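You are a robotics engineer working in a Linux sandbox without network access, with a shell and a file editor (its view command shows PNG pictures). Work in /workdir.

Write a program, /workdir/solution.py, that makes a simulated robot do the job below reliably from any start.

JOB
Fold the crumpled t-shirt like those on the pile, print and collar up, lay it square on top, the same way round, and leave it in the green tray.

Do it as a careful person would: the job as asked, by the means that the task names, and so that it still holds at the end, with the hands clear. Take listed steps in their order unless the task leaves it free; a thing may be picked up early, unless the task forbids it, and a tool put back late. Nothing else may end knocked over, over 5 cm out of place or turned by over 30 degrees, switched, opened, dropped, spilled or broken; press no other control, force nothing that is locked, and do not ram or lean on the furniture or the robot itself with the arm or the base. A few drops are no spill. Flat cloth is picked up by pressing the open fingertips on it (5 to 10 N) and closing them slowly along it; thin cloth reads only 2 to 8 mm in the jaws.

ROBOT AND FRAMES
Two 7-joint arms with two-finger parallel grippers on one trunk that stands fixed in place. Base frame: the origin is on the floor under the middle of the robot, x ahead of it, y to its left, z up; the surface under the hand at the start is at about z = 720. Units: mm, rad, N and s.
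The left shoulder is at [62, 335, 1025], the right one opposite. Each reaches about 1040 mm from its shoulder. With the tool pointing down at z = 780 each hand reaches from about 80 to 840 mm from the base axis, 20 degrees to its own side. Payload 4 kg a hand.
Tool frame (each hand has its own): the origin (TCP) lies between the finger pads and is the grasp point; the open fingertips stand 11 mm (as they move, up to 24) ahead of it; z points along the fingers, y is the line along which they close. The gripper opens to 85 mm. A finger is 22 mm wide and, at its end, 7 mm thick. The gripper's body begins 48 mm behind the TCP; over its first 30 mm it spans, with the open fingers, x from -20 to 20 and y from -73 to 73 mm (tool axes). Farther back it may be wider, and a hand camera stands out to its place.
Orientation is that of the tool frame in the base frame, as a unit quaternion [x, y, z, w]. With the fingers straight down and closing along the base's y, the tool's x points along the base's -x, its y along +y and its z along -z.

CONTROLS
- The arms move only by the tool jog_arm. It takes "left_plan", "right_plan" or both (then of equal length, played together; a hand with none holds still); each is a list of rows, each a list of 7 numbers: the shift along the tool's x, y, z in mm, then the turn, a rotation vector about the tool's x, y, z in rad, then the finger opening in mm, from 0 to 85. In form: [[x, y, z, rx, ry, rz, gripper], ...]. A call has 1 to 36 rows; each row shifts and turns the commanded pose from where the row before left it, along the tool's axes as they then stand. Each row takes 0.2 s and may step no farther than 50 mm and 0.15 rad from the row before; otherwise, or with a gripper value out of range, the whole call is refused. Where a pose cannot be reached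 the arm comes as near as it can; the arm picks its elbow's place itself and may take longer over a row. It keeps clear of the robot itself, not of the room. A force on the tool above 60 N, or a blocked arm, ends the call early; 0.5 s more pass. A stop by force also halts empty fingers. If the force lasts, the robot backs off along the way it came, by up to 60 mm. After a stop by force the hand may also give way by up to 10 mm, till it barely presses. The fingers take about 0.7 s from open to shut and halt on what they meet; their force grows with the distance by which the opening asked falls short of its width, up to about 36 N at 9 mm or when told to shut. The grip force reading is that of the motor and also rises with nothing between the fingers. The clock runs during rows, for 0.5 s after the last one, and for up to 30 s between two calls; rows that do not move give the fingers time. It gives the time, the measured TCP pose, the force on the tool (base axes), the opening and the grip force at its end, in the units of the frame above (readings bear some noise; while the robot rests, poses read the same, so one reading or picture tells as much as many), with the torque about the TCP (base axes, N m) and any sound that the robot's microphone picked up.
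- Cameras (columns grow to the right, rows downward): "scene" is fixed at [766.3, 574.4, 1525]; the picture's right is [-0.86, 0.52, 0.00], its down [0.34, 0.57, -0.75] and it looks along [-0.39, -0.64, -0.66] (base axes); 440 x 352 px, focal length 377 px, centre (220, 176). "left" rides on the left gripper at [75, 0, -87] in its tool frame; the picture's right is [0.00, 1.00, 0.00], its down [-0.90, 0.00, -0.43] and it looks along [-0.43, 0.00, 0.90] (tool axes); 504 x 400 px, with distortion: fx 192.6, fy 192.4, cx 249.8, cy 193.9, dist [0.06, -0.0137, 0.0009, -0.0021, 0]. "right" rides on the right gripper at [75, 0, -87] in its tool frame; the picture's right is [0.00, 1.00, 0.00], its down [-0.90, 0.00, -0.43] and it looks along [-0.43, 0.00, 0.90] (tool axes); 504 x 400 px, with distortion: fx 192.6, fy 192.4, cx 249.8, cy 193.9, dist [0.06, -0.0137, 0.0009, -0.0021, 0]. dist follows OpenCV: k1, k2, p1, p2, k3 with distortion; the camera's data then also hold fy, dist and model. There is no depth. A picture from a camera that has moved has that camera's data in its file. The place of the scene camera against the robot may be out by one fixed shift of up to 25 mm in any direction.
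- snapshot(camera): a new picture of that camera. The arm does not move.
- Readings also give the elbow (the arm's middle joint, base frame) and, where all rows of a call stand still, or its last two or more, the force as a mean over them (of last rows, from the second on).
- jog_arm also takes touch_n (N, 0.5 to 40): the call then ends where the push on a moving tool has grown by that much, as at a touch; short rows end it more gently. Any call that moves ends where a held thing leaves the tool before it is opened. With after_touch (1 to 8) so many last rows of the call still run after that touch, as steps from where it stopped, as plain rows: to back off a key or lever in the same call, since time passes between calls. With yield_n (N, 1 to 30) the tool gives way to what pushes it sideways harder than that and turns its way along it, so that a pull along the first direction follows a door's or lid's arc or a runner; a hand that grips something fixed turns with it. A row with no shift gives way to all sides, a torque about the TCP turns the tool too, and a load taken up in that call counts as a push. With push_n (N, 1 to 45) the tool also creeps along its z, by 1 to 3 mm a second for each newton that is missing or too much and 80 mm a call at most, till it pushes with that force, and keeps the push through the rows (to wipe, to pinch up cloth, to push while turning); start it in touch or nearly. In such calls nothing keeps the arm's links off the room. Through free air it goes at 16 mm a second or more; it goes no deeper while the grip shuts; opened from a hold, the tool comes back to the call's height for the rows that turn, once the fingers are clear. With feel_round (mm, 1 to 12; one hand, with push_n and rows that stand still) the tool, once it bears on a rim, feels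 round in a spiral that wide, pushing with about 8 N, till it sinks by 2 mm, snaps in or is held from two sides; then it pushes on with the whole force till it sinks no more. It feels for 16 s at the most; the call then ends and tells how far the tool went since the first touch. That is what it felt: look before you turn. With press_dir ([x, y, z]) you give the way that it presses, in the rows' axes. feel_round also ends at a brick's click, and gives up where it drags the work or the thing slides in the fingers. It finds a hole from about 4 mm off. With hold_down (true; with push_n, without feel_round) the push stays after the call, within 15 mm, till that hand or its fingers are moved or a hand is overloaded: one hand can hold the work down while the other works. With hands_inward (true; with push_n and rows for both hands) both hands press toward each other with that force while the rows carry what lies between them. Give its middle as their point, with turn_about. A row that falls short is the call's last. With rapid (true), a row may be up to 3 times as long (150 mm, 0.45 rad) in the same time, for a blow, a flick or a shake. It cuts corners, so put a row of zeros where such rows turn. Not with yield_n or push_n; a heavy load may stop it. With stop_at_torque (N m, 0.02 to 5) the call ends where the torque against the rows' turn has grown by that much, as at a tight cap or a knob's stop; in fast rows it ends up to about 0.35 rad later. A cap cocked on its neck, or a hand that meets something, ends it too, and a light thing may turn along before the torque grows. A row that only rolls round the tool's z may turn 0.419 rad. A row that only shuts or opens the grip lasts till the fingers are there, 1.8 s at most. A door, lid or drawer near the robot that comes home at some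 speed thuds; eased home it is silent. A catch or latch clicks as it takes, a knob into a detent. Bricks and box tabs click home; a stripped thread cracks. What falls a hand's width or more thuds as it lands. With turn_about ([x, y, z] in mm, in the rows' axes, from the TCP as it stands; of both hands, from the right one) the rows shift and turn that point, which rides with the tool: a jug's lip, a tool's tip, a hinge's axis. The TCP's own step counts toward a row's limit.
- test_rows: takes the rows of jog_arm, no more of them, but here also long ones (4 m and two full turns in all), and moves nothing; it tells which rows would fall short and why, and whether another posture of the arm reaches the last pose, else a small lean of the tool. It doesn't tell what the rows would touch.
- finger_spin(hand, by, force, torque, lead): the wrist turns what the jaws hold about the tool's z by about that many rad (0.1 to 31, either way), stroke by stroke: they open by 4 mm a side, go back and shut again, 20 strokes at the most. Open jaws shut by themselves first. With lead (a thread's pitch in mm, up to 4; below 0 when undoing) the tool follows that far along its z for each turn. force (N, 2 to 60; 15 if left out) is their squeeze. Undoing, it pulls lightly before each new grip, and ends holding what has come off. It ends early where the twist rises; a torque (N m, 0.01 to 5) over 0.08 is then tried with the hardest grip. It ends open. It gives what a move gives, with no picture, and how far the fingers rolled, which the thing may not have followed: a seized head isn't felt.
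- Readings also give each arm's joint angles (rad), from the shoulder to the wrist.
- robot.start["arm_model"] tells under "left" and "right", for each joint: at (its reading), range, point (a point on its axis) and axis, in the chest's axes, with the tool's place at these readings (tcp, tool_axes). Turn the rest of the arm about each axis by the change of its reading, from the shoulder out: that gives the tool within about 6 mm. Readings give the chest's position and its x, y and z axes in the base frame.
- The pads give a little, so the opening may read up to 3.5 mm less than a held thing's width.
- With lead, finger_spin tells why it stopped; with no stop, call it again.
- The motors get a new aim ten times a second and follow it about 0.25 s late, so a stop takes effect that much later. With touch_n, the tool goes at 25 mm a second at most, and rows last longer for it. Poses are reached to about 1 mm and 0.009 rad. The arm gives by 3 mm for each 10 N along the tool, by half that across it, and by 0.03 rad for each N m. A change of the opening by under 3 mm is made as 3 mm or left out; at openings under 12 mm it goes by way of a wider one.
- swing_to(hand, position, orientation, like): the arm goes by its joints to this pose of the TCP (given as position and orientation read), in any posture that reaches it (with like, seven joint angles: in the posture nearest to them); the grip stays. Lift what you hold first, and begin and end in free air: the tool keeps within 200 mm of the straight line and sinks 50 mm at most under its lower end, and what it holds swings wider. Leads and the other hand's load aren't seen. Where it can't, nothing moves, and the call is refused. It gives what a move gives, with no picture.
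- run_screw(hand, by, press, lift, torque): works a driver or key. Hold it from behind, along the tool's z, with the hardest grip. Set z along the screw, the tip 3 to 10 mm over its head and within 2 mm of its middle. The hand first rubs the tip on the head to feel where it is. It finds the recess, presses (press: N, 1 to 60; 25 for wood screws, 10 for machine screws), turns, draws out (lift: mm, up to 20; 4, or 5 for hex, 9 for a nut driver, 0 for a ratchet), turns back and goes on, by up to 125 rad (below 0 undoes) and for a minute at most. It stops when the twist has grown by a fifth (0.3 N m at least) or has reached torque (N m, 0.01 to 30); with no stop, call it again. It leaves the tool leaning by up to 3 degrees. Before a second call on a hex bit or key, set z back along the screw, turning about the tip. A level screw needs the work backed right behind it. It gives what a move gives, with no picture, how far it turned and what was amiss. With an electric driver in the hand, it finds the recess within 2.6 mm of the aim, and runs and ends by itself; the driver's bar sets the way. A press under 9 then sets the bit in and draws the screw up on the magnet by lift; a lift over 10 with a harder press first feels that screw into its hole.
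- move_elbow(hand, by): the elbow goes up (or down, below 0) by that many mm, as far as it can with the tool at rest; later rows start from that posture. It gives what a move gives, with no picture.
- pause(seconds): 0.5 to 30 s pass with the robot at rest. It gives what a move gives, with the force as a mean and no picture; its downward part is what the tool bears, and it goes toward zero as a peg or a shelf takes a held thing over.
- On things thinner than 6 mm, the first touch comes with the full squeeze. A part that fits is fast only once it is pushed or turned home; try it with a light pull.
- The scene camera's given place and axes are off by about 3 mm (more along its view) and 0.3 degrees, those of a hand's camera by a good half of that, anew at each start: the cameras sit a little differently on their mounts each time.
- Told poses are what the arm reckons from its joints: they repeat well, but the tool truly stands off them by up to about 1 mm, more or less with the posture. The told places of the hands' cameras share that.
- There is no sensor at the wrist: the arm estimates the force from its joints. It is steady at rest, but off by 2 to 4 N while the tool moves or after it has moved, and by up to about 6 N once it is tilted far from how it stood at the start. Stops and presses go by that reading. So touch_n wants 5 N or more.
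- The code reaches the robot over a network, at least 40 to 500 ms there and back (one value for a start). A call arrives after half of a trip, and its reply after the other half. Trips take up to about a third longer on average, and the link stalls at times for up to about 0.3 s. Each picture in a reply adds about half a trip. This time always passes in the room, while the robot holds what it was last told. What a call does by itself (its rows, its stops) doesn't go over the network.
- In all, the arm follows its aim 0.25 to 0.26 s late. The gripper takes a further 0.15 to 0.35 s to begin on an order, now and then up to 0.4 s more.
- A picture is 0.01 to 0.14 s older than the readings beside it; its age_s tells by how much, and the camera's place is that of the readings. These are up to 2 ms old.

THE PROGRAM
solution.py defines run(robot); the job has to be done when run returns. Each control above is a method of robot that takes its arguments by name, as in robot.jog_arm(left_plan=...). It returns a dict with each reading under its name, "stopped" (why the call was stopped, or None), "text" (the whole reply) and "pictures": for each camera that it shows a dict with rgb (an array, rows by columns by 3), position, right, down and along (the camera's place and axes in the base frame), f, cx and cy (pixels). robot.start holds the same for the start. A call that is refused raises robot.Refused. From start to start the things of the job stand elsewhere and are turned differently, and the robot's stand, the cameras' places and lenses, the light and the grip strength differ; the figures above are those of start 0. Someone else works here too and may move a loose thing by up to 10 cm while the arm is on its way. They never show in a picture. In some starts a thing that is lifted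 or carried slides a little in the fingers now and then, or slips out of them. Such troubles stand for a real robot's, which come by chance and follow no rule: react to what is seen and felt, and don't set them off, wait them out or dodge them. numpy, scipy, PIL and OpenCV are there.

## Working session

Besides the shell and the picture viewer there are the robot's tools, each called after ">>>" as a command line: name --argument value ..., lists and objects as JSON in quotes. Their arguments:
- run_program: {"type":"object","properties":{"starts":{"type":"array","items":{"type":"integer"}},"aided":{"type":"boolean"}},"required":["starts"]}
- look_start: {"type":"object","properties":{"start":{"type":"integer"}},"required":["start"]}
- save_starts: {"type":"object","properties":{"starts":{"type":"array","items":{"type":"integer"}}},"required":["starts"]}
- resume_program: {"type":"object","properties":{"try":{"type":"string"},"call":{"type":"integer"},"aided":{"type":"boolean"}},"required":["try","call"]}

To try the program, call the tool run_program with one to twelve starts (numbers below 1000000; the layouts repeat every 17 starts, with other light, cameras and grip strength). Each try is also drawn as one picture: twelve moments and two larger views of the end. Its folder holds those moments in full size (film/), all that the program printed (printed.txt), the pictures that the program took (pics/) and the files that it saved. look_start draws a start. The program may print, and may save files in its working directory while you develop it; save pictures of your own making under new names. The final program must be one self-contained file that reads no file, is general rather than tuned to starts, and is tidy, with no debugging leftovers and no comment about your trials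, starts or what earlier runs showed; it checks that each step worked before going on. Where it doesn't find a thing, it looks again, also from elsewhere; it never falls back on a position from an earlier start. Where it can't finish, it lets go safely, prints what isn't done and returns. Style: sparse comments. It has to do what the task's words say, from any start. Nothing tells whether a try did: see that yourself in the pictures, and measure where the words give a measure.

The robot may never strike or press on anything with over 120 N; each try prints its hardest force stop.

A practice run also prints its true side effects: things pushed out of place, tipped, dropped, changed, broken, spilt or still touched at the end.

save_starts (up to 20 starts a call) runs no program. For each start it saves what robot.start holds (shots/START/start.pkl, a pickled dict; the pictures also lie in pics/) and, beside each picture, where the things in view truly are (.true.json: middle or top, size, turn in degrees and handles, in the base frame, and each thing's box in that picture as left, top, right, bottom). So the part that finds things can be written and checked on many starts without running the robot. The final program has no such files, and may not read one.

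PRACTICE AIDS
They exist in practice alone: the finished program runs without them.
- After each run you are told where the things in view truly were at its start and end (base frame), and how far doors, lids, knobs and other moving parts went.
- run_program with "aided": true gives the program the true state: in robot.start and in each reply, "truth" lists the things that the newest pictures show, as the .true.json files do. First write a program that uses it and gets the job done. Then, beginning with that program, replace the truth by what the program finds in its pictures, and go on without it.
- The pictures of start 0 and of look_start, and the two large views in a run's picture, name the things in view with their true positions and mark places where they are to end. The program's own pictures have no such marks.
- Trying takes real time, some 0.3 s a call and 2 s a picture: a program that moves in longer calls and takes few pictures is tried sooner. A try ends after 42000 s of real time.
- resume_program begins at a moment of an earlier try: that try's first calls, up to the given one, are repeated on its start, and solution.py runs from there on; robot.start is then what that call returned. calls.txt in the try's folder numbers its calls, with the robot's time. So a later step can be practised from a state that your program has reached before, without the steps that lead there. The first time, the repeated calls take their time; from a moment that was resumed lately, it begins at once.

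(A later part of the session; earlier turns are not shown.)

```bash
cd /workdir; cat src/c_shirt.py; cat src/d_plan.py
```

```text
# ---------------------------------------------------------------- the shirt's shape
# Shirt coordinates: from its middle toward the collar, and to the left of that.

HEM, ARMPIT, CUFF, SLEEVE = (-194, 143), (29, 145), (29, 178), (86, 224)
SHOULDER_TIP, NECK, BAR = (162, 119), (196, 48), (108, 0)
HALF_OUTLINE = np.array([HEM, ARMPIT, CUFF, SLEEVE, (138, 160), SHOULDER_TIP, NECK, (185, 0)], float)
LEVELS = np.linspace(-170, 150, 9)
HOME = np.array([600.0, 0.0])
HOLDS = {'hem': (HEM, (0.8, -0.6)), 'shoulders': (SHOULDER_TIP, (-0.92, -0.4)), 'sleeves': (SLEEVE, (0, -1))}


def beads(ring, spacing):
    """Evenly spaced points on a counter-clockwise ring, and the inward way at each."""
    loop = np.vstack([ring, ring[:1]])
    run = np.append(0, np.cumsum(np.linalg.norm(np.diff(loop, axis=0), axis=1)))
    marks = np.arange(0, run[-1], spacing)

    def at(shift):
        return np.stack([np.interp(marks + shift, run, column, period=run[-1]) for column in loop.T], 1)

    tangent = at(10) - at(-10)
    tangent /= np.maximum(np.linalg.norm(tangent, axis=1, keepdims=True), 1e-6)
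    return (at(-3) + at(0) + at(3)) / 3, tangent[:, ::-1] * [-1, 1]


class Pattern:
    """The outline of the flat shirt."""

    def __init__(self):
        mask = painted(np.vstack([HALF_OUTLINE * [1, -1], HALF_OUTLINE[-2::-1]]) + HOME)
        self.depth = blurred(depth_in(mask), 3)
        self.slope = np.stack(np.gradient(self.depth, CELL), -1)
        self.rim = beads(outline(mask), 5)[0] - HOME

    def likeness(self, points, inward):
        """For edge points in shirt coordinates: how well each lies on the outline, and how deep inside it."""
        depth = sample(self.depth, points + HOME)
        agrees = (sample(self.slope, points + HOME) * inward).sum(-1) > 0.6
        return agrees * np.clip(1.15 - np.abs(depth) / 20, 0, 1), depth

    def score(self, points, inward):
        match, depth = self.likeness(points, inward)
        return match.mean(-1) - 0.5 * (depth < -22).mean(-1)

    def refined(self, edge, inward, centre, angle):
        for _ in range(12):
            frame = frame_of(heading(angle))
            points = (edge - centre) @ frame.T
            match, depth = self.likeness(points, inward @ frame.T)
            slope = sample(self.slope, points + HOME)
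            rates = np.column_stack([slope, (slope * points[:, ::-1] * [-1, 1]).sum(1) / 150])
            step = np.linalg.solve(rates.T * match @ rates + np.eye(3), rates.T @ (match * depth))
            centre, angle = centre + step[:2] @ frame, angle + step[2] / 150
        frame = frame_of(heading(angle))
        return self.score((edge - centre) @ frame.T, inward @ frame.T), centre, angle


PATTERN = Pattern()


class Shirt:
    """The cloth on the table, and the place of the pattern that explains most of its edge."""

    def __init__(self, views, mask):
        self.update(views, mask)
        self.bar = print_bar(print_marks(views, mask, TABLE + 4))
        fits = [PATTERN.refined(self.edge, self.inward, *guess) for guess in self.guesses()]
        self.score, self.centre, angle = max(((score + self.bar_bonus(centre, angle), centre, angle)
                                              for score, centre, angle in fits), key=lambda fit: fit[0])
        self.way = heading(angle)

    def update(self, views, mask):
        self.views, self.mask, self.depth = views, mask, depth_in(mask)
        self.edge, self.inward = beads(outline(mask), 5)

    def guesses(self):
        """The likeliest centres and angles."""
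        middle, shifts, found = middle_of(self.mask), np.mgrid[-168:169:14, -168:169:14].reshape(2, -1).T, []
        for angle in np.radians(np.arange(0, 360, 6)):
            frame = frame_of(heading(angle))
            centres = middle - shifts @ frame
            scores = PATTERN.score((self.edge[::4] - middle) @ frame.T + shifts[:, None], self.inward[::4] @ frame.T)
            scores += self.bar_bonus(centres, angle)
            found.append((scores.max(), centres[scores.argmax()], angle))
        return [guess[1:] for guess in sorted(found, key=lambda guess: -guess[0])[:14]]

    def bar_bonus(self, centre, angle):
        if self.bar is None:
            return 0
        return 0.12 * (np.linalg.norm(centre + BAR[0] * heading(angle) - self.bar, axis=-1) < 24)

    def place(self, point):
        return self.centre + np.asarray(point) @ frame_of(self.way)

    def local(self, points):
        return (points - self.centre) @ frame_of(self.way).T

    def exposure(self, hold):
        """Mean distance of the pattern's edge from the cloth's edge, round the worse of the two places to hold."""
        rim = PATTERN.rim
        return max(np.abs(sample(self.depth, self.place(rim[np.linalg.norm(rim - point, axis=1) < 45]))).mean()
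                   for point in np.multiply(HOLDS[hold][0], [[1, 1], [1, -1]]))

    def flaw(self):
        """Greatest distance between the edges of the pattern and the cloth; sleeves may be curled."""
        rim = PATTERN.rim
        body = rim[(rim[:, 0] < ARMPIT[0] - 10) | (np.abs(rim[:, 1]) < 130)]
        return -float(min(sample(self.depth, self.place(body)).min(),
                          sample(PATTERN.depth, self.local(self.edge) + HOME).min()))

    def wrinkles(self):
        """Depth of the darkest shading on the body."""
        spots = np.stack(np.mgrid[-170:165:2, -120:121:2], -1)
        light = np.mean([view.read('light', view.pixels(self.place(spots), TABLE + 4)) for view in self.views], 0)
        shade = blurred(light, 16) - blurred(light, 4)
        return np.percentile(shade[(spots[..., 0] < 10) | (np.abs(spots[..., 1]) < 85)], 99)

    def flat_on_its_face(self, leeway):
        across = self.local(self.edge)[:, 1]
        return (self.bar is None and self.flaw() < 20 * leeway and self.wrinkles() < 0.055 * leeway ** 2
                and min(across.max(), -across.min()) > ARMPIT[1] + 15)

    def sides(self):
        """Distances of the left and of the right edge from the middle line, at the LEVELS."""
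        along, across = self.local(self.edge).T
        return np.array([[(side * across)[np.abs(along - level) < 12].max(initial=0) for level in LEVELS] for side in (1, -1)])

    def span(self):
        """Places of the hem and of the collar on the middle line."""
        return np.percentile(self.local(self.edge)[:, 0], (0, 100))

    def centre_between_sides(self):
        slope, offset = np.polyfit(LEVELS, np.subtract(*self.sides()) / 2, 1)
        self.centre, self.way = self.place((0, offset)), unit((1, slope)) @ frame_of(self.way)

    def grip_at(self, point, inward, bite, **options):
        """A grip on the cloth's edge nearest to a point of the pattern."""
        inward = unit(inward) @ frame_of(self.way)
        target = self.place(point) - 8 * inward
        return Grip(self.edge[np.linalg.norm(self.edge - target, axis=1).argmin()], inward, bite, **options)

    def grips(self, hold):
        point, inward = HOLDS[hold]
        return [self.grip_at(np.multiply(point, [1, side]), np.multiply(inward, [1, side]), 22) for side in (1, -1)]

    def ends(self):
        """Grips at the two places of the edge that lie farthest apart."""
        spans = np.linalg.norm(self.edge[:, None] - self.edge, axis=2)
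        return [tip_grip(self.mask, self.edge[i]) for i in np.unravel_index(spans.argmax(), spans.shape)]


def tip_grip(mask, tip, **options):
    points = GRID[mask]
    return Grip(tip, unit(points[np.linalg.norm(points - tip, axis=1) < 40].mean(0) - tip), 22, **options)


def loose_tips(mask, **options):
    """Grips on the parts that stick out farthest from a heap, best first."""
    edge, _ = beads(outline(mask), 5)
    reach = np.linalg.norm(edge - middle_of(mask), axis=1) - 0.7 * sample(depth_in(opened(mask, 100)), edge)
    peaks = np.flatnonzero(reach == ndimage.maximum_filter1d(reach, 15, mode='wrap'))
    return [tip_grip(mask, edge[i], **options) for i in sorted(peaks, key=lambda i: -reach[i])]
# ---------------------------------------------------------------- planning
# A station is (pace, the held points as x, y, z, how far they have turned since the pinch).

STAGE = np.array([(a * x, b * y) for x, y in ((235, 0), (225, 70), (205, 140), (140, 185), (74, 222), (0, 222), (90, 70))
                  for a in (1, -1) for b in (1, -1)], float)


class Grip:
    """A pinch `bite` mm inside an edge: one finger pins the cloth, the other sweeps the edge up to it."""

    def __init__(self, edge, inward, bite, z=TABLE, swivel=1.6):
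        self.point, self.inward, self.gap, self.z, self.swivel = edge + bite * inward, inward, bite + 20, z, swivel

    def opening(self, shut, wider=0):
        """The open pose from which the fingers close to this one."""
        closing, gap = axes(shut)[:, 1], self.gap + wider
        shift = -gap / 2 * (closing[:2] @ self.inward) * closing
        return altered(shut, shift[:2], shift[2], gap=gap)

    def poses(self, hand, walls):
        """Costs and poses of the ways to pinch here."""
        for off, half_turns in itertools.product((0, 0.35, -0.35, 0.7, -0.7, 1.1, -1.1, 1.5), range(-2, 2)):
            yaw = angle_of(self.inward) + off + np.pi * (half_turns + 0.5)
            if abs(off) > self.swivel or twist(hand, self.point, yaw) > TWIST:
                continue
            shut = pose(self.point, self.z, yaw)
            try:
                shut[4:6] = leaned(hand, self.opening(leaned(hand, shut, True)), True)[4:6]
            except Trouble:
                continue
            knuckles = self.opening(shut)[:2] + np.outer(np.linspace(-1, 1, 7), left_of(heading(yaw))) * (self.gap / 2 + 20)
            if walls is None or sample(walls, knuckles).min() > 14:
                yield 0.7 * abs(off) + 2 * math.hypot(*shut[4:6]), shut


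class Carry:
    """The best way to pinch at the grips and take them through the stations of one of the paths."""

    def __init__(self, at, grips, paths, walls):
        poses = {(hand, i): list(grip.poses(hand, walls)) for hand in HANDS for i, grip in enumerate(grips)}
        best = np.inf
        for hands, (path, extra) in itertools.product(itertools.permutations(HANDS, len(grips)), paths):
            try:
                cost, shut, legs = self.tried(at, hands, path, poses)
            except Trouble:
                continue
            if cost + extra < best:
                best, self.grips, self.shut, self.legs = cost + extra, dict(zip(hands, grips)), shut, legs
        if best == np.inf:
            raise NoWay('the hands cannot make the move')
        self.cost = best
        log('carry', list(self.grips), best, *self.shut.values())  #D

    @staticmethod
    def tried(at, hands, path, poses):
        if len(hands) == 2:
            for _, points, _ in path:
                line = SIDE[hands[0]] * (points[0, :2] - points[1, :2])
                if unit(line) @ left_of(facing(points[:, :2].mean(0))) < -0.45:
                    raise Trouble('the arms would cross')
        total, shut, close = 0, dict(PARK), dist(path[0][1][0], path[0][1][-1]) < 200
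        for i, hand in enumerate(hands):
            options = []
            for cost, p in poses[hand, i]:
                wound = max(twist(hand, points[i], p[3] + turn) for _, points, turn in path)
                toward = unit(path[0][1][1 - i, :2] - p[:2]) @ heading(p[3]) if len(hands) == 2 else 0
                lean = leaned(hand, pose(path[-1][1][i], path[-1][1][i, 2], 0))[4:6]
                under = max(0, -lean @ heading(p[3] + path[-1][2]))
                if wound < TWIST and under < 0.35:
                    options.append((cost + 0.08 * abs(p[3] - at[hand][3]) + (0.15 + 0.4 * close) * toward + under + max(wound - 2.3, 0), p))
            if not options:
                raise Trouble('no pinch suits')
            cost, shut[hand] = min(options, key=lambda option: option[0])
            total += cost
        total += 0.5 * max(dist(p, shut[other]) for hand in hands for other, p in settled(shut, hand).items())
        legs = [(pace, {hand: pose(points[i], points[i, 2], shut[hand][3] + turn) for i, hand in enumerate(hands)})
                for pace, points, turn in path]
        leans = [max(math.hypot(*p[4:6]) for p in settled({**PARK, **goal}).values()) for _, goal in legs]
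        return total + 0.5 * max(leans) + leans[-1] + 0.15 * abs(path[-1][2]), shut, legs


def lay_path(grips, end, travel, turn, hang, floor=TABLE, drag=55, slack=0, rise=35, pace=CARRY):
    """Lift what hangs from the grips, turn it, and draw it out along `travel` till they are round `end`."""
    points = np.array([grip.point for grip in grips])
    middle = points.mean(0)
    spread = points - middle
    taut = spread * (1 + slack / max(dist(points[0], points[-1]), 1))
    start, top = end - (hang + drag) * travel, floor + hang + rise
    slow = 0.45 * pace

    def station(pace, centre, z, share, offsets=taut):
        return pace, np.column_stack([centre + offsets @ frame_of(heading(share * turn)), np.full(len(grips), z)]), share * turn

    path = [station(slow, middle, grips[0].z + 35, 0, spread), station(pace, middle, top, 0)]
    path += [station(pace, middle + k * (start - 20 * travel - middle), top, k) for k in (0.25, 0.5, 0.75, 1)]
    return path + [station(slow, start - 10 * travel, floor + hang + 10, 1),
                   station(slow, start + 0.3 * hang * travel, floor + 0.75 * hang, 1),
                   station(slow, end - 30 * travel, floor + 35, 1), station(slow, end, floor + 12, 1)]


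def stack_paths(grips, bundle, centre, way, z):
    """Paths that lay the folded shirt on a pile with this centre, way to the collar and height."""
    behind = -bundle.local(grips[0].point)[0]
    end = centre - (behind + 13) * way      # the pinch gathers up the end, and the rest hangs out longer
    turns = wrap(angle_of(way) - angle_of(bundle.way)) + np.array([0, -2, 2]) * np.pi
    return [(lay_path(grips, end, -way, turn, bundle.length / 2 + behind, z + 7, drag=36, slack=4, rise=55, pace=50), 0)
            for turn in turns if abs(turn) < 3.7]


def fold_path(grips, goals, landing, arch=0.36):
    """Arcs that bring the grips over to their goals."""
    path = []
    for phase in np.linspace(0, np.pi, 9)[1:]:
        share = (1 - np.cos(phase)) / 2
        rows = [(*(grip.point + share * (goal - grip.point)),
                 grip.z + share * (landing - grip.z) + np.sin(phase) * (arch * dist(goal, grip.point) + 4))
                for grip, goal in zip(grips, goals)]
        path.append((60, np.array(rows), 0))
    return path


def strain(centres, way):
    """How far the hands would have to stretch or cramp to fold a shirt that lies at these centres."""
    frame, cost = frame_of(way), 0
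    near = -np.sign(frame[1, 0])
    for hand in HANDS:
        if SIDE[hand] * way[1] > 0:
            own = [(74, 205), (74, -205), (165, -110 * near), (-160, 70 * near)]
        else:
            own = [(-180, 125), (-180, -125), (140, 100 * near)]
        reach = np.linalg.norm(centres[:, None] + own @ frame - SHOULDER[hand][:2], axis=2)
        cost += 0.5 * np.clip(reach.max(1) - 670, 0, None) + 0.6 * np.clip(280 - reach.min(1), 0, None)
    return cost


def stages(table, tray):
    """Costs, centres and ways to the collar of the places where the hands could spread and fold the shirt."""
    centres, on_table, found = np.mgrid[400:701:12, -300:421:12].reshape(2, -1).T, depth_in(table), []
    for angle in np.radians(np.arange(40, 141, 10)):
        way = np.sign(tray[1]) * heading(angle)
        cost = crowding(on_table, centres[:, None] + STAGE @ frame_of(way), 29) + strain(centres, way)
        cost += 70 * np.abs(angle - np.pi / 2 - np.arctan2(centres[:, 1], centres[:, 0]))
        cost += 0.03 * np.linalg.norm(centres - [510, 0], axis=1) + 0.25 * np.clip(np.abs(centres[:, 1]) - 100, 0, None)
        found.append(np.column_stack([cost, centres, np.tile(way, (len(cost), 1))]))
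    found = np.vstack(found)
    found = found[found[:, 0].argsort()[:4000]]
    return found[:, 0], found[:, 1:3], found[:, 3:]


def crowding(room, outlines, margin):
    return 0.3 * np.clip(margin - sample(room, outlines).min(-1), 0, None) ** 2


def slides(mask, table):
    """The shifts that keep the basket or the tray on the table and within one hand's reach."""
    rim, middle, on_table = outline(mask)[::5], middle_of(mask), depth_in(table)
    shifts = [np.array([x, side * y], float) for x in (0, -70, 70, 140, 210) for side in (1, -1) for y in range(80, 561, 30)]
    return [np.zeros(2)] + [
        shift for shift in shifts if sample(on_table, rim + shift).min() > -15
        and any(dist(middle, shoulder[:2]) < 760 and 340 < dist(middle + shift, shoulder[:2]) < 660 for shoulder in SHOULDER.values())]


def docks(table, bins, cloth, swing):
    """Costs, centres and turns of places for the tray within both hands' reach, beside the folded shirt.

    With the tray as it stands, the hands would have to turn the shirt by `swing`."""
    room = np.minimum.reduce([depth_in(table) + 10, -depth_in(bins['basket']) - 25, -depth_in(cloth) - 62])
    middle = Box(bins['tray']).centre
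    rim, centres = beads(outline(bins['tray']), 25)[0] - middle, np.vstack([middle, np.mgrid[400:761:20, -420:421:20].reshape(2, -1).T])
    reach = np.max([np.linalg.norm(centres - shoulder[:2], axis=1) for shoulder in SHOULDER.values()], 0)
    base = 0.5 * np.clip(reach - 640, 0, None) + 0.02 * np.linalg.norm(centres - middle, axis=1) + 15 * (centres != middle).any(1)
    for turn in (0, 0.4, -0.4, 0.8, -0.8, 1.25, -1.25):
        swept = np.hstack([middle + k * (centres - middle)[:, None] + rim @ frame_of(heading(k * turn)) for k in np.linspace(0.15, 1, 8)])
        cost = base + crowding(room, swept, 0) + 25 * abs(turn) + 150 * max(abs(wrap(swing + turn)) - 1.7, 0)
        yield cost.min(), centres[cost.argmin()], turn


def arrange(table, bins, pile):
    """How far to slide the basket and then the tray aside, and the centre and way of the stage that this leaves."""
    base, centres, ways = stages(table, pile.centre)
    outlines = centres[:, None] + STAGE[:, :1] * ways[:, None] + STAGE[:, 1:] * ways[:, None, ::-1] * [-1, 1]
    room, costs = {kind: -depth_in(mask) for kind, mask in bins.items()}, {}
    for kind, margin, effort in (('basket', 46, 15), ('tray', 54, 15)):
        costs[kind] = [(shift, crowding(room[kind], outlines - shift, margin) + effort * shift.any() + 0.03 * math.hypot(*shift))
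                       for shift in slides(bins[kind], table)]
    rim, steps, options = outline(bins['basket'])[::8], np.linspace(0.25, 1, 4)[:, None, None], []
    for first, one in costs['basket']:
        if first.any() and sample(room['tray'], rim + steps * first).min() < 20:
            continue
        totals = [(base + one + other, second) for second, other in costs['tray']
                  if not second.any() or sample(room['tray'], rim + first - steps * second).min() >= 20]
        total, second = min(totals, key=lambda option: option[0].min())
        options.append((total.min(), {'basket': first, 'tray': second}, centres[total.argmin()], ways[total.argmin()]))
    best = (np.inf,)
    for cost, shifts, centre, way in sorted(options, key=lambda option: option[0])[:30]:
        if cost < best[0]:
            moved = {kind: painted(outline(bins[kind]) + shift) for kind, shift in shifts.items()}
            bundle = painted(centre + np.array([(0, 90), (-195, 90), (-195, -90), (0, -90)]) @ frame_of(way))
            cost += min(dock[0] for dock in docks(table, moved, bundle, angle_of(pile.way) - angle_of(-way)))
            best = min(best, (cost, shifts, centre, way), key=lambda option: option[0])
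    log('arrange', best[0], min(option[0] for option in options))  #D
    return best[1:]


def rim_hold(kind, box, centre, turn, heap):
    """The hand, and its poses on the rim as it slides a container to this centre and turns it."""
    off_cloth, options = -depth_in(heap), []
    shares = np.linspace(0, 1, 2 + int(abs(turn) / 0.14))
    for normal, half in zip((*frame_of(box.way), *-frame_of(box.way)), np.tile(box.size / 2, 2)):
        for along, hand in itertools.product((0, -35, 35, -70, 70), HANDS):
            arm = (half - 3) * normal + along * left_of(normal)
            spots = np.array([box.centre + k * (centre - box.centre) + arm @ frame_of(heading(k * turn)) for k in shares])
            if sample(off_cloth, spots[0]) < 24 or spots[:, 0].max() > FAR - 60:
                continue
            for cost, p in Grip(spots[0], -normal, 0, RIM[kind] - 22, swivel=0).poses(hand, None):
                poses = [pose(spot, p[2], p[3] + k * turn, p[4:6] @ frame_of(heading(k * turn))) for k, spot in zip(shares, spots)]
                if all(reachable(hand, q) and twist(hand, q, q[3]) < TWIST for q in poses):
                    lever = abs(arm @ left_of(unit(centre - box.centre)))
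                    away = np.linalg.norm(spots - (450, 300 * SIDE[hand]), axis=1).max()
                    options.append((cost + 0.1 * abs(p[3]) + 0.003 * lever + 0.002 * away, hand, poses))
    if not options:
        raise NoWay(f'the {kind} cannot be slid there')
    return min(options, key=lambda option: option[0])[1:]
```

```bash
cd /workdir; cat src/e_job.py | head -420
```

```text
# ---------------------------------------------------------------- the job

EMPTY = 1.0         # shut fingers read less than this with nothing in them
PATIENCE = 1100     # s after which nothing more is begun


class Job:
    def __init__(self, robot):
        self.arms = Arms(robot)
        self.bins, self.homes = {}, {}
        self.table = self.stage = self.way = self.pile = None
        self.in_basket, self.used_tips, self.leeway = True, [], 1.0

    def has_time(self):
        return self.arms.state['t'] < PATIENCE

    # ---- looking

    def look(self, centre, apart=170):
        """Views from both hands over a place on the table."""
        ahead = facing(centre)
        self.arms.go((FAST, {hand: pose(centre - 90 * ahead + SIDE[hand] * apart * left_of(ahead), 1120,
                                        angle_of(ahead), 0.2 * ahead, 85) for hand in HANDS}))
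        return [View(self.arms.picture(hand)) for hand in HANDS]

    def peer(self, centre, z=940):
        """Two close views from one hand."""
        hand = hand_for(centre)
        ahead, views = outward(hand, centre), []
        for side in (-50, 50):
            spot = leaned(hand, pose(centre - 25 * ahead + side * left_of(ahead), z, angle_of(ahead), 0.2 * ahead, 85))
            self.arms.go((FAST, {**PARK, hand: altered(spot, -300 * (spot[4:6] - 0.2 * ahead))}))
            views.append(View(self.arms.picture(hand)))
        return views

    def survey(self):
        views = []
        for centre, apart in (((570, 0), 330), ((700, 0), 470), ((450, 0), 470)):
            views += self.look(np.array(centre, float), apart)
            bins = {kind: container(views, kind) for kind in RIM}
            if all(mask is not None for mask in bins.values()):
                self.bins, self.table = bins, table_top(views, bins['basket'] | bins['tray'])
                return
        raise Trouble('the basket and the tray were not both found')

    def see(self, kind):
        """Close views of the basket or the tray, wherever it stands now."""
        for _ in range(3):
            expected = middle_of(self.bins[kind])
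            views = self.peer(expected)
            found = container(views, kind)
            if found is None:
                self.survey()
                continue
            self.bins[kind] = found
            if dist(middle_of(found), expected) < 45:
                return views
        raise Trouble(f'the {kind} is not found')

    def see_pile(self):
        views = self.see('tray')
        try:
            self.pile = pile_in(views, self.bins['tray'])
        except Trouble:
            self.pile = pile_in(self.peer(middle_of(self.bins['tray']), 1000), self.bins['tray'])
        log('pile', self.pile.centre, angle_of(self.pile.way), self.pile.size, self.pile.z, self.pile.local(self.pile.bar))  #D

    def see_cloth(self, centre, z=TABLE + 4):
        """Views and outline of the cloth on the bare table; the outline is None without any."""
        bare = self.table & (depth_in(self.bins['tray'] | self.bins['basket']) < -10)
        for _ in range(2):
            views = self.look(centre)
            mask = cloth_in(views, z, bare)
            if area(mask) < 9000:
                return views, None
            seen_from, centre = centre, np.clip(middle_of(mask), (420, -300), (700, 300))
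            if dist(centre, seen_from) < 150:
                break
        return views, mask

    def walls(self):
        return np.minimum(*(np.abs(depth_in(mask)) for mask in self.bins.values()))

    # ---- pinching and carrying

    def nip(self, opened, shut, feel):
        """Press the open fingers on the cloth and close them along it."""
        arms = self.arms
        firm = next(iter(opened)) if len(opened) == 1 else None
        holding = {hand: altered(p, up=6) for hand, p in arms.at.items() if hand not in opened and p[6] == 0}
        arms.go((50, {**holding, **{hand: altered(p, up=feel or 30) for hand, p in opened.items()}}),
                *([] if feel else [(15, opened)]), firm=firm)
        if feel:
            arms.play([{hand: altered(p, up=-3) for hand, p in opened.items()}], touch_n=6)
        lifts = {hand: max(arms.at[hand][2] - p[2], 0) + np.clip((arms.force(hand)[2] - 6) / 3.3, 0, 15) for hand, p in opened.items()}
        arms.play(between(arms.at, {hand: altered(shut[hand], up=lift) for hand, lift in lifts.items()}, 5, 1), pressing=True, tolerant=True)
        for _ in range(2):
            if any(arms.width(hand) > 9 and arms.squeeze(hand) < 25 for hand in opened):
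                arms.wait()
        log('pinched', *[arms.width(hand) for hand in opened], *[arms.squeeze(hand) for hand in opened])  #D

    def pinch(self, carry, feel):
        """Take the cloth at the grips: one hand after the other where both cannot stand upright, deeper after a miss."""
        arms, grips = self.arms, carry.grips
        ready = {**carry.shut, **{hand: grip.opening(carry.shut[hand]) for hand, grip in grips.items()}}
        arms.approach({hand: altered(p, up=130 * (hand in grips)) for hand, p in ready.items()})
        for hands in [list(grips)] if min(arm_gap(ready), arm_gap(carry.shut)) > 3 else [[hand] for hand in grips]:
            for deeper in (0, 7, 14):
                shut = {hand: altered(carry.shut[hand], deeper * grips[hand].inward, -deeper / 7) for hand in hands}
                if deeper:
                    arms.go((50, {hand: altered(arms.at[hand], up=30, gap=grips[hand].gap + deeper) for hand in hands}))
                self.nip({hand: grips[hand].opening(p, 1.5 * deeper) for hand, p in shut.items()}, shut, feel)
                hands = [hand for hand in hands if arms.width(hand) < EMPTY]
                if not hands:
                    break
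            else:
                raise Trouble('a pinch came up empty')

    def release(self, ways):
        """Open the fingers and draw them off the cloth, each hand along its way."""
        at = self.arms.at
        self.arms.go((FAST, {hand: altered(at[hand], gap=22) for hand in ways}),
                     (14, {hand: altered(at[hand], 22 * way, 8, gap=26) for hand, way in ways.items()}),
                     (60, {hand: altered(at[hand], 35 * way, 110, gap=40) for hand, way in ways.items()}))

    def carry(self, grips, paths, feel=0):
        """Pinch, follow the best of the paths, let go and tell where. The last `feel` mm down to the cloth go by touch."""
        carry = Carry(self.arms.at, grips, paths, self.walls())
        self.pinch(carry, feel)
        if STACKING: self.arms.go(*carry.legs[:2]); self.arms.picture('scene'); self.arms.go(*carry.legs[2:7]); [self.arms.picture(c) for c in ('scene', *HANDS)]; self.arms.go(carry.legs[7]); self.arms.picture('scene'); carry.legs = [carry.legs[7]] + carry.legs[7:]  #D
        self.arms.go(*carry.legs)
        self.arms.picture('scene')  #D
        log('carried', *[self.arms.width(hand) for hand in carry.grips])  #D
        if min(self.arms.width(hand) for hand in carry.grips) < EMPTY:
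            raise Trouble('the shirt slipped from the fingers')
        earlier, end = carry.legs[-3][1], carry.legs[-1][1]
        self.release({hand: unit(end[hand][:2] - earlier[hand][:2]) for hand in end})
        return [p[:2] for p in end.values()]

    def let_go(self):
        """Set down on the stage whatever hangs from the hands, open them and lift them clear."""
        arms = self.arms
        holding = [hand for hand in HANDS if arms.at[hand][6] == 0 and arms.at[hand][2] > TABLE + 120]
        with contextlib.suppress(Trouble):
            if holding:
                shift = self.stage - np.mean([arms.at[hand][:2] for hand in holding], 0)
                over = {hand: pose(arms.at[hand][:2] + shift, max(arms.at[hand][2], 1000), arms.at[hand][3]) for hand in holding}
                arms.go((CARRY, {**PARK, **over}), (60, {hand: pose(p, TABLE + 60, p[3]) for hand, p in over.items()}))
        with contextlib.suppress(Trouble):
            arms.play([{hand: altered(p, gap=max(p[6], 30)) for hand, p in arms.at.items()}], tolerant=True)
            arms.go((60, {hand: altered(p, up=max(0, 900 - p[2])) for hand, p in arms.at.items()}))
            arms.right_shoulders()

    # ---- making room

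    def slide(self, kind, views, centre, way):
        """Take the basket or the tray by its rim and slide it to this place and way round."""
        arms, box = self.arms, Box(self.bins[kind])
        turn = wrap(2 * (angle_of(way) - angle_of(box.way))) / 2
        hand, poses = rim_hold(kind, box, centre, turn, cloth_in(views, RIM[kind] - 15, self.bins[kind]))
        start, end = poses[0], poses[-1]
        arms.approach({**PARK, hand: altered(start, up=150, gap=34)})
        arms.go((60, {hand: altered(start, up=35, gap=34)}))
        arms.play([{hand: altered(start, gap=34)}], touch_n=12)
        if arms.at[hand][2] > start[2] + 8:
            raise Trouble(f'the fingers met something at the rim of the {kind}')
        arms.go((FAST, {hand: start}))
        if arms.width(hand) < EMPTY:
            raise Trouble(f'the fingers missed the rim of the {kind}')
        self.homes.setdefault(kind, box)
        arms.go(*[(40, {hand: p}) for p in poses[1:] + [end]], firm=hand)
        arms.go((FAST, {hand: altered(end, gap=30)}), (60, {hand: altered(end, up=120, gap=30)}))
        self.bins[kind] = painted(centre + (outline(self.bins[kind]) - box.centre) @ frame_of(heading(turn)))

    def make_room(self):
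        """Slide the basket, and the tray if need be, off a stage on which the shirt can lie flat."""
        self.see_pile()
        for _ in range(4):
            views = self.see('basket')
            shifts, self.stage, self.way = arrange(self.table, self.bins, self.pile)
            log('stage', shifts['basket'], self.stage, angle_of(self.way), 'tray', shifts['tray'])  #D
            try:
                for kind, shift in shifts.items():
                    if shift.any():
                        self.move_to(kind, Box(self.bins[kind]).centre + shift, Box(self.bins[kind]).way, views if kind == 'basket' else None)
                return
            except Trouble as trouble:
                log('TROUBLE', trouble)  #D
                self.let_go()
                self.see('tray')
        raise Trouble('no room could be made on the table')

    def move_to(self, kind, centre, way, views=None):
        self.slide(kind, views or self.see(kind), centre, way)
        self.see(kind)
        box = Box(self.bins[kind])
        log('slid', kind, box.centre - centre, box.way @ left_of(way))  #D
        if box.offset(centre, way) > 20:
            raise Trouble(f'the {kind} did not go where it was slid')

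    def put_back(self, kind, home):
        """Slide the basket or the tray to where it stood before, unless it is there."""
        for _ in range(3):
            try:
                views = self.see(kind)
                if Box(self.bins[kind]).offset(home.centre, home.way) > 12:
                    self.move_to(kind, home.centre, home.way, views)
                return
            except Trouble as trouble:
                log('TROUBLE', trouble)  #D
                self.let_go()
        raise Trouble(f'the {kind} is not back in its place')

    # ---- spreading

    def draw_out(self, grip, feel=30):
        """Lift the shirt by one tip and lay it out as a strip."""
        paths = []
        for travel in (self.way, -self.way):
            turn = wrap(angle_of(travel) - angle_of(-grip.inward))
            for share in (0, 1):
                paths.append((lay_path([grip], self.stage + 205 * travel, travel, share * turn, 430, drag=40, rise=70), 0.3 - 0.3 * share))
        self.used_tips.append(grip.point)
        self.used_tips = self.carry([grip], paths, feel)

    def spread(self, grips, keep, travels, hang, slack):
        """Lift the shirt by two grips and lay it flat. `keep` is the way of travel that keeps the same face up."""
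        paths = []
        for travel in travels:
            for way in keep:
                for turn in wrap(angle_of(travel) - angle_of(way)) + np.array([0, -2, 2]) * np.pi:
                    if abs(turn) < 3.7:
                        paths.append((lay_path(grips, self.stage + (hang - 10) / 2 * travel, travel, turn, hang, slack=slack), 0))
        self.carry(grips, paths)

    def spread_by(self, shirt, hold):
        grips = shirt.grips(hold)
        collar = -1 if hold == 'hem' else 1
        out = collar * left_of(unit(grips[1].point - grips[0].point))
        hang = {'hem': 365, 'shoulders': 335, 'sleeves': 275}[hold]
        self.spread(grips, [out if shirt.bar is None else -out], [collar * self.way], hang, 6)

    def spread_ends(self, grips):
        out = left_of(unit(grips[1].point - grips[0].point))
        self.spread(grips, [out, -out], [left_of(self.way), -left_of(self.way)], 290, 15)

    def first_way(self, moves):
        """Make the first of the moves that the hands can make, and give its name."""
        for name, move, *arguments in moves:
            with contextlib.suppress(NoWay):
                log('MOVE', name)  #D
                move(*arguments)
                return name
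        raise Trouble('no part of the shirt can be pinched')

    def tip_moves(self, mask, **options):
        """Moves that draw the shirt out by a tip; one that has just been held or missed comes last."""
        tips = sorted(loose_tips(mask, **options), key=lambda tip: sum(dist(tip.point, used) < 90 for used in self.used_tips))
        return [('tip', self.draw_out, tip) for tip in tips]

    def fetch(self):
        """Bring the shirt to the stage from the basket, or else off the pile."""
        heap = cloth_in(self.see('basket'), TABLE + 12, self.bins['basket'])
        self.in_basket = area(heap) > 5000
        self.first_way(self.tip_moves(heap, z=TABLE + 4) if self.in_basket else self.pile_moves())
        self.in_basket = False

    def pile_moves(self):
        """Moves that take the shirt off the pile where it lies thickest, well inside the pile's edges."""
        views = self.see('tray')
        box = Box(self.bins['tray'])
        spots = spots_round(box.centre, box.way, 90, 70)
        heights = blurred(relief(views, spots), 8)
        log('HEAP', heights.min(), heights.max())  #D
        if heights.max() < self.pile.z + 7:
            raise Trouble('the shirt is not found')
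        spot = spots.reshape(-1, 2)[heights.argmax()]
        outward_way = unit(spot - box.centre + box.way)
        return [('pile', self.draw_out, Grip(spot - 16 * outward_way, outward_way, 16, self.pile.z), 70)]

    def find(self):
        """The shirt, if it is on the table."""
        for centre in (self.stage, (520, 300), (520, -300)):
            views, mask = self.see_cloth(np.array(centre, float))
            if mask is not None:
                return Shirt(views, mask)
        return None

    def spreading_moves(self, shirt, made, idle):
        """Moves in the order of their promise, after those made, of which the last `idle` changed nothing."""
        holds = [hold for hold in HOLDS if shirt.exposure(hold) < (18 if shirt.flaw() < 30 else 12) and idle < (1 if hold == made[-1] else 3)]
        holds.sort(key=lambda hold: (hold == 'sleeves', hold == made[-1]))
        moves, ends = [(hold, self.spread_by, shirt, hold) for hold in holds], shirt.ends()
        log('ends', dist(ends[0].point, ends[1].point), 'idle', idle)  #D
        if made[-1] != 'ends' and dist(ends[0].point, ends[1].point) > (300 if made[-2:] == ['tip', 'tip'] else 350):
            moves.insert(len(moves) if shirt.score > 0.5 else 0, ('ends', self.spread_ends, ends))
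        return moves + self.tip_moves(shirt.mask)

    def unfold(self):
        """Spread the shirt until it lies flat on its face."""
        made, before, idle = ['tip'], 0, 0
        while self.has_time():
            try:
                shirt = None if self.in_basket else self.find()
                if shirt is None:
                    self.fetch()
                    continue
                log('SHIRT', shirt.score, shirt.centre, angle_of(shirt.way), 'flaw', shirt.flaw(), 'wr', 100 * shirt.wrinkles(), 'area', area(shirt.mask), 'bar', shirt.bar, *[x for h in HOLDS for x in (h, shirt.exposure(h))])  #D
                if shirt.flat_on_its_face(np.clip(0.75 + 0.04 * len(made), 1, 1.4)):
                    return shirt
                idle, before = (idle + 1) * (abs(area(shirt.mask) - before) < 0.04 * before), area(shirt.mask)
                made.append(self.first_way(self.spreading_moves(shirt, made, idle)))
            except Trouble as trouble:
                log('TROUBLE', trouble)  #D
                self.let_go()
        raise Trouble('the shirt does not come to lie flat')

    # ---- folding

    def demand(self, fault, *measures):
        """Each measure is a deviation and its limit; the limits widen a little from attempt to attempt."""
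        log('CHECK', fault, *[np.array([np.abs(deviation).max(), limit]) for deviation, limit in measures])  #D
        forced(fault)  #D
        if any(np.abs(deviation).max() > limit * self.leeway for deviation, limit in measures):
            raise Trouble(fault)

    def see_again(self, centre, z=TABLE + 4):
        views, mask = self.see_cloth(centre, z)
        if mask is None:
            raise Trouble('the shirt is not on the table')
        return views, mask

    def fold_side(self, shirt, side, lines):
        """Fold one side in, on a line that lies so far from the middle at the hem and at the sleeve."""
        grips = [shirt.grip_at((HEM[0] + 24, side * HEM[1]), (0, -side), 18),
                 shirt.grip_at((SLEEVE[0], side * SLEEVE[1]), (0, -side), 24)]

        def paths(taken_up):
            goals = [shirt.place(shirt.local(grip.point) * [1, -1] + (0, side * (2 * line + taken_up[grip])))
                     for grip, line in zip(grips, lines)]
            return [(fold_path(grips, goals, TABLE + 12), 0)]

        taken_up = dict(zip(grips, (-2, 6)))
        plan = Carry(self.arms.at, grips, paths(taken_up), self.walls())
        for hand, grip in plan.grips.items():
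            taken_up[grip] += 55 * abs(heading(plan.shut[hand][3]) @ grip.inward)      # a slanted pinch takes up more cloth
        log('taken', *map(float, taken_up.values()), 'lines', np.array(lines))  #D
        self.carry(grips, paths(taken_up))
        span, other = shirt.span(), shirt.sides()[(1 + side) // 2, :4]
        shirt.update(*self.see_again(shirt.centre))
        log('FOLDED', shirt.sides()[0], '|', shirt.sides()[1])  #D
        self.demand('the shirt moved as a side was folded', (shirt.span() - span, 15), (shirt.sides()[(1 + side) // 2, :4] - other, 12))

    def fold_over(self, shirt):
        """Fold the collar end over to the hem."""
        shirt.centre_between_sides()
        corner = shirt.sides()[:, -1].mean() - 18
        grips = [shirt.grip_at((184, side * corner), (-1, 0), 28, swivel=0.4) for side in (1, -1)]
        goals = [shirt.place(shirt.local(grip.point) * [-1, 1] - (4, 0)) for grip in grips]
        self.carry(grips, [(fold_path(grips, goals, TABLE + 20, arch=0.3), 0)])

    def see_bundle(self, centre, way):
        bundle = Bundle(*self.see_again(centre, TABLE + 12), TABLE + 20, way)
        log('BUNDLE', bundle.centre, angle_of(bundle.way), bundle.size, bundle.local(bundle.bar))  #D
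        self.demand('the folded shirt is not like those on the pile', (bundle.size - self.pile.size - 5, 18),
                    (bundle.local(bundle.bar)[1], 16), (bundle.overhang(bundle.edge), 13))
        return bundle

    def fold(self, shirt):
        """Fold both sides in, the second so as to make up a little for the first, and then fold the shirt over."""
        half = self.pile.width / 2 - 1
        self.fold_side(shirt, 1, (half, half))
        excess = shirt.sides()[0] - half
        self.demand('the first side fold is crooked', (excess, 20))
        self.fold_side(shirt, -1, half - 0.55 * np.array([excess[:2].mean(), excess[-3:].mean()]))
        left, right = shirt.sides()
        self.demand('the second side fold is crooked', (left + right - 2 * half, 22), ((left - right)[-3:].mean() / 2, 14))
        self.fold_over(shirt)
        return self.see_bundle(shirt.place((-100, 0)), -shirt.way)

    # ---- stacking

    def bring_tray(self, bundle):
        """Slide the tray to where both hands can lay the folded shirt on the pile."""
        self.see_pile()
        box, grips, options = Box(self.bins['tray']), bundle.grips(), []
        for cost, centre, turn in docks(self.table, self.bins, bundle.mask, angle_of(self.pile.way) - angle_of(bundle.way)):
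            with contextlib.suppress(NoWay):
                rim_hold('tray', box, centre, turn, self.pile.mask)
                paths = stack_paths(grips, bundle, centre, self.pile.way @ frame_of(heading(turn)), self.pile.z)
                options.append((cost + 100 * Carry(self.arms.at, grips, paths, None).cost, centre, turn))
                log('dock', cost, centre, turn, options[-1][0])  #D
        if not options:
            raise Trouble('the tray cannot be brought within reach of both hands')
        _, centre, turn = min(options, key=lambda option: option[0])
        log('DOCK', centre, turn)  #D
        if turn or dist(centre, box.centre) > 15:
            self.move_to('tray', centre, box.way @ frame_of(heading(turn)))
            self.see_pile()

    def check_pile(self):
        """The new shirt must cover the pile, smooth, within its edges and with the print in the same place."""
        views, pile = self.see('tray'), self.pile
        self.arms.picture('scene')  #D
        top = pile_in(views, self.bins['tray'])
        low, high = np.percentile(relief(views, spots_round(pile.centre, pile.way, *pile.size - 48)), (2, 98))
        log('TOP', top.z, low, high, pile.local(top.centre), top.size, pile.local(top.bar), top.way @ left_of(pile.way))  #D
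        if low < pile.z + 5:
            raise Trouble('the shirt does not cover the pile')
        self.demand('the shirt does not lie neatly on the pile', (high - low, 24), (pile.overhang(top.edge), 20),
                    (top.bar - pile.bar, 20), (wrap(angle_of(top.way) - angle_of(pile.way)), 0.14))

    def stack(self, bundle):
        self.bring_tray(bundle)
        bundle = self.see_bundle(bundle.centre, bundle.way)
        grips = bundle.grips()
        self.peer(bundle.centre, 920); STACKING.append(1)  #D
        self.carry(grips, stack_paths(grips, bundle, self.pile.centre, self.pile.way, self.pile.z))
        log('STACKED'); STACKING.clear(); ENOUGH.append(1)  #D
        self.check_pile()
```

```bash
cd /workdir; sed -n '420,470p' src/e_job.py; cat src/debug.py; cat build.py; cat w/ed.py; cat w/sum.sh; nproc; free -g
```

```text
        self.check_pile()

    def work(self):
        self.survey()
        self.make_room()
        aside = Box(self.bins['tray'])
        for attempt in itertools.count():
            self.leeway = 1 + 0.1 * min(attempt, 4)
            try:
                if attempt:
                    self.put_back('tray', aside)
                return self.stack(self.fold(self.unfold()))
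            except Trouble as trouble:
                log('TROUBLE', trouble)  #D
                if not self.has_time() or ENOUGH:  #D
                    raise  #D
                if not self.has_time():
                    raise
                self.let_go()


def run(robot):
    debug_start(robot)  #D
    job = Job(robot)
    try:
        job.work()
    except Trouble as trouble:
        print(f'Not done: the shirt is not folded neatly on the pile; {trouble}.')
        job.let_go()
    for kind in ('tray', 'basket'):
        try:
            if kind in job.homes:
                job.put_back(kind, job.homes[kind])
        except Trouble as trouble:
            print(f'Not done: {trouble}.')
    with contextlib.suppress(Trouble):
        job.arms.go((FAST, PARK))


import time as _time, os as _os
_T = {'real': _time.time(), 't': 0}
VARIANT = {}
def debug_start(robot):
    _os.makedirs('/tmp/variants', exist_ok=True)
    for n in range(9999):
        try: _os.mkdir('/tmp/variants/%d' % n); break
        except FileExistsError: pass
    VARIANT.update(fail=FAILS[n % len(FAILS)])
    log('VARIANT', VARIANT)
FAILS = [None]
STACKING, ENOUGH = [], []
PATIENCE = 420
def forced(fault):
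    if VARIANT.get('fail') and fault.startswith(VARIANT['fail']):
        VARIANT['fail'] = None; raise Trouble('FORCED ' + fault)
def _f(v): return ' '.join(str(int(round(x))) if abs(x) > 9 else '%.2f' % x for x in np.nan_to_num(np.ravel(v), posinf=9999))
def log(*a):
    with open('log.txt', 'a') as f: print(*[_f(x) if isinstance(x, (np.ndarray, float, np.floating)) else x for x in a], file=f)
def log_move(arms, track, options):
    L = arms.state; now = _time.time()
    log(' . t%.1f dt%.1f r%.0f n%d' % (L['t'], L['t'] - _T['t'], now - _T['real'], len(track)), *[
        '%s[%s e%.0f F%s w%.1f g%.0f el%.0f]' % (h[0], _f(g[:4])+' l%.2f' % math.hypot(*g[4:6]), dist(arms.measured(h, g[3], 0)[:3], g[:3]), ','.join('%.0f' % x for x in arms.force(h)), arms.width(h), arms.squeeze(h), dist(L[h + '_elbow'], skeleton(h, g)[1])) for h, g in track[-1].items()], (L['stopped'] or '')[:90])
    log('  joints', *[' '.join('%.2f' % x for x in L[h + '_joint angles']) + ' |' for h in HANDS])
    _T.update(real=now, t=L['t'])
    for ln in L['text'].split('\n'):
        if ln and not ln.startswith(('t:', 'left_', 'right_', 'chest', 'left joints', 'right joints', 'stopped', 'stops so far')): log('    >', ln[:250])
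def log_snap(camera, reply):
    _T['pic'] = _T.get('pic', 0) + 1; log('  pic', _T['pic'], camera)
    for x in reply.get('truth') or []:
        if x['name'].startswith('folded') and x['centre'][2] > 745 and _T.get('pile') != x['centre']: log('  truepile', x['centre'], x['yaw']); _T['pile'] = x['centre']
        if x['name'] == 'yellow t-shirt':
            line = ' '.join('%s=%s' % (k, _f(v) if not isinstance(v, str) else v) for k, v in x.items() if k not in ('name', 'box'))
            if line != _T.get('line'): log('  truth', line)
            _T['line'] = line
import sys,re,glob
# build.py [final] [extra files]: joins src/[a-z]_*.py into solution.py; '#D' lines and debug.py only in debug builds
final='final' in sys.argv; files=[a for a in sys.argv[1:] if a.endswith('.py')] or sorted(glob.glob('src/[a-z]_*.py'))
s='\n\n'.join(open(f).read() for f in files)
if final: s=''.join(l for l in s.splitlines(True) if not l.rstrip().endswith('#D'))
else: s+=open('src/debug.py').read()
open('solution.py','w').write(s)
def sub(f,a,b,n=1):
    s=open(f).read(); assert s.count(a)>=1,(f,a); open(f,'w').write(s.replace(a,b) if n==0 else s.replace(a,b,n))
def between(f,a,b,new):
    s=open(f).read(); i=s.index(a); j=s.index(b,i) if b else len(s); open(f,'w').write(s[:i]+new+s[j:])
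A,B,C,D,E,G='src/a_base.py','src/b_sight.py','src/c_shirt.py','src/d_plan.py','src/e_job.py','src/debug.py'
for d in "$@"; do echo "=== $d"; grep -E '^(MOVE|SHIRT|BUNDLE|TOP|HEAP|TROUBLE|HALTED|SWING|FOLDED|taken)' $d/log.txt | awk '/^SHIRT/{printf "[%s fl%s wr%s a%d %s] ",$2,$7,$9,$11/1000,($13=="None"?"-":"+");next} /^MOVE/{printf "%s ",$2;next} /^(HALTED|SWING)/{printf "%s ",$1;next} /^taken/{printf "\n t %s %s L %s %s ",$2,$3,$5,$6; next} /^FOLDED/{$1=""; printf "%s",$0; next} {print ""; printf "%s ",$0}' ; echo; done
2
               total        used        free      shared  buff/cache   available
Mem:               3           0           3           0           0           3
Swap:              0           0           0
```

```bash
cd /workdir; ls runs; cat w/t24.py; cat w/t23.py; cat w/t21.py
```

```text
002_start0
003_start10
003_start14
003_start4
003_start5
003_start6
003_start8
004_start0
004_start1
004_start10
004_start11
004_start14
004_start15
004_start16
004_start4
004_start5
004_start6
004_start8
004_start9
005_start17
005_start18
005_start19
005_start20
005_start21
005_start22
005_start23
005_start24
005_start25
006_start26
006_start27
006_start28
006_start29
006_start30
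006_start31
006_start32
006_start33
007_start34
007_start35
007_start36
007_start37
007_start38
007_start39
007_start40
007_start41
007_start42
007_start44
007_start46
007_start47
008_start51
008_start52
008_start53
008_start54
008_start55
008_start56
008_start58
008_start59
008_start60
008_start62
008_start64
008_start66
009_start1
010_start68
010_start69
010_start70
010_start71
010_start73
010_start74
010_start76
010_start78
010_start79
010_start80
010_start81
010_start83
011_start100
011_start101
011_start86
011_start87
011_start88
011_start89
011_start90
011_start92
011_start94
011_start97
011_start98
011_start99
012_start102
012_start103
012_start105
012_start106
012_start107
012_start109
012_start110
012_start111
012_start113
012_start115
012_start117
012_start118
# fold stages, shirt aligned collar up, with pinches and goals
import sys; sys.path.insert(0,'/workdir/w')
from t23 import *
def both(fs,n,c,a,z,half=250,res=1.3):
    ims=[aligned(f,c,a,z,half,res).astype(float) for f in fs[n-2:n]]
    return ((ims[0]+ims[1])/2).astype('u1').copy()
def px(p,c,a,half=250,res=1.3):
    q=(np.array(p)-c)@frame_of(heading(a)).T; return int((half-q[1])/res),int((half-q[0])/res)
def stages(run):
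    L,fs=pics(run)
    for k in [i for i,l in enumerate(L) if l.startswith('SHIRT') and not L[i+1].startswith(('ends','MOVE'))]:
        S_=L[k].split(); c=np.array(S_[2:4],float); a=float(S_[4]); ims=[both(fs,upto(L,k),c,a,724)]; lab=[run[4:]]
        j=k+1; carry=None
        while j<len(L) and len(ims)<4:
            l=L[j]
            if l.startswith('carry'): carry=l
            if l.startswith('carried'):
                v=np.array(carry.split(']')[1].split()[1:],float).reshape(2,7)
                for p in v:
                    if p[2]==720: cv2.line(ims[-1],px(p[:2],c,a),px(p[:2]+18*left_of(heading(p[3])),c,a),(255,0,0),1); cv2.line(ims[-1],px(p[:2],c,a),px(p[:2]-18*left_of(heading(p[3])),c,a),(255,0,0),1); cv2.circle(ims[-1],px(p[:2],c,a),3,(255,0,0))
            if l.startswith(('FOLDED','BUNDLE','TROUBLE no print')): ims.append(both(fs,upto(L,j),c,a,724 if l[0]=='F' else 738))
            if l.startswith('TROUBLE'): break
            j+=1
        for im in ims:
            for y in (-84,84): cv2.line(im,px(c+np.array([220,y])@frame_of(heading(a)),c,a),px(c+np.array([-220,y])@frame_of(heading(a)),c,a),(0,0,255),1)
        cv2.putText(ims[0],run[4:]+' a%.2f'%a,(3,14),0,.45,(255,255,255))
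        yield ims+[ims[0]*0]*(4-len(ims))
if __name__=='__main__':
    tile([im for run in sys.argv[2:] for ims in stages(run) for im in ims],4,sys.argv[1])
# bundle before the transfer, pile before, pile after (2 views), aligned collar up; true pile rectangle in red
import sys; sys.path.insert(0,'/workdir/w')
from seq import *
from t15 import aligned, box
def pics(run):
    L=open(f'/workdir/runs/{run}/log.txt').read().split('\n')
    fs=[f for f in sorted(glob.glob(f'/workdir/runs/{run}/pics/*.png')) if '/000_' not in f]
    return L,fs
def upto(L,k): return sum(l.startswith('  pic') for l in L[:k])
if __name__=='__main__':
  T=[]
  for run in sys.argv[2:]:
    L,fs=pics(run)
    for k in [i for i,l in enumerate(L) if l.startswith('STACKED')]:
        ip=[i for i,l in enumerate(L[:k]) if l.startswith('pile')][-1]; P=L[ip].split(); ib=[i for i,l in enumerate(L[:k]) if l.startswith('BUNDLE')][-1]; B=L[ib].split()
        c=np.array(P[1:3],float); a=float(P[3]); n=upto(L,k)
        for f,cc,aa,z in ((fs[upto(L,ib)],np.array(B[1:3],float),float(B[3]),738),(fs[upto(L,ip)-1],c,a,762),(fs[n],c,a,780),(fs[n+1],c,a,780)):
            im=box(aligned(f,cc,aa,z,135,0.7),199,180,(255,0,0),0.7); cv2.putText(im,run+' '+os.path.basename(f),(3,14),0,.45,(255,255,255)); T.append(im)
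  tile(T,4,sys.argv[1])
# true corners of the laid shirt in the pile's frame, for every lay
import sys,re,glob,numpy as np
def nums(s): return np.array([float(x) for x in s.split()])
def parse(l):
    d={k:nums(v) for k,v in re.findall(r'(\w+)=([-\d\. ]+)',l)}
    return d
for run in sys.argv[1:]:
    L=open(run+'/log.txt').read().split('\n'); tp=None; tr=None; B=None
    for i,l in enumerate(L):
        if l.startswith('  truepile'):
            v=[float(x) for x in re.findall(r'-?[\d\.]+',l)]; tp=(np.array(v[:2]),np.radians(v[3]+90))
        if l.startswith('  truth'): tr=parse(l)
        if l.startswith('pile '): P=nums(l[5:])
        if l.startswith('BUNDLE'):
            B=nums(l[7:]); u=np.array([np.cos(B[2]),np.sin(B[2])]); F=np.array([u,[-u[1],u[0]]])
            c=(tr['corners'].reshape(4,3)[:,:2]-B[:2])@F.T; bc=c[np.argsort(np.arctan2(c[:,1],c[:,0]))]
        if l.startswith('TOP'):
            u=np.array([np.cos(tp[1]),np.sin(tp[1])]); F=np.array([u,[-u[1],u[0]]])
            if u@[np.cos(P[2]),np.sin(P[2])]<0: F=-F
            c=tr['corners'].reshape(4,3); q=(c[:,:2]-tp[0])@F.T; o=np.argsort(np.arctan2(q[:,1],q[:,0]))
            oc=(tr['own_corners'].reshape(4,3)[:,:2]-tp[0])@F.T
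            f=lambda a:' '.join('(%4.0f,%4.0f)'%tuple(x) for x in a)
            print(run[-7:],'table',f(bc),'| pile',f(q[o]),'z',*('%.0f'%z for z in c[o,2]),'| neck',f([(tr['neck'][:2]-tp[0])@F.T]),'top',tr['top_z'][0],'|',l[16:], '| mypile',f([(P[:2]-tp[0])@F.T]))
```

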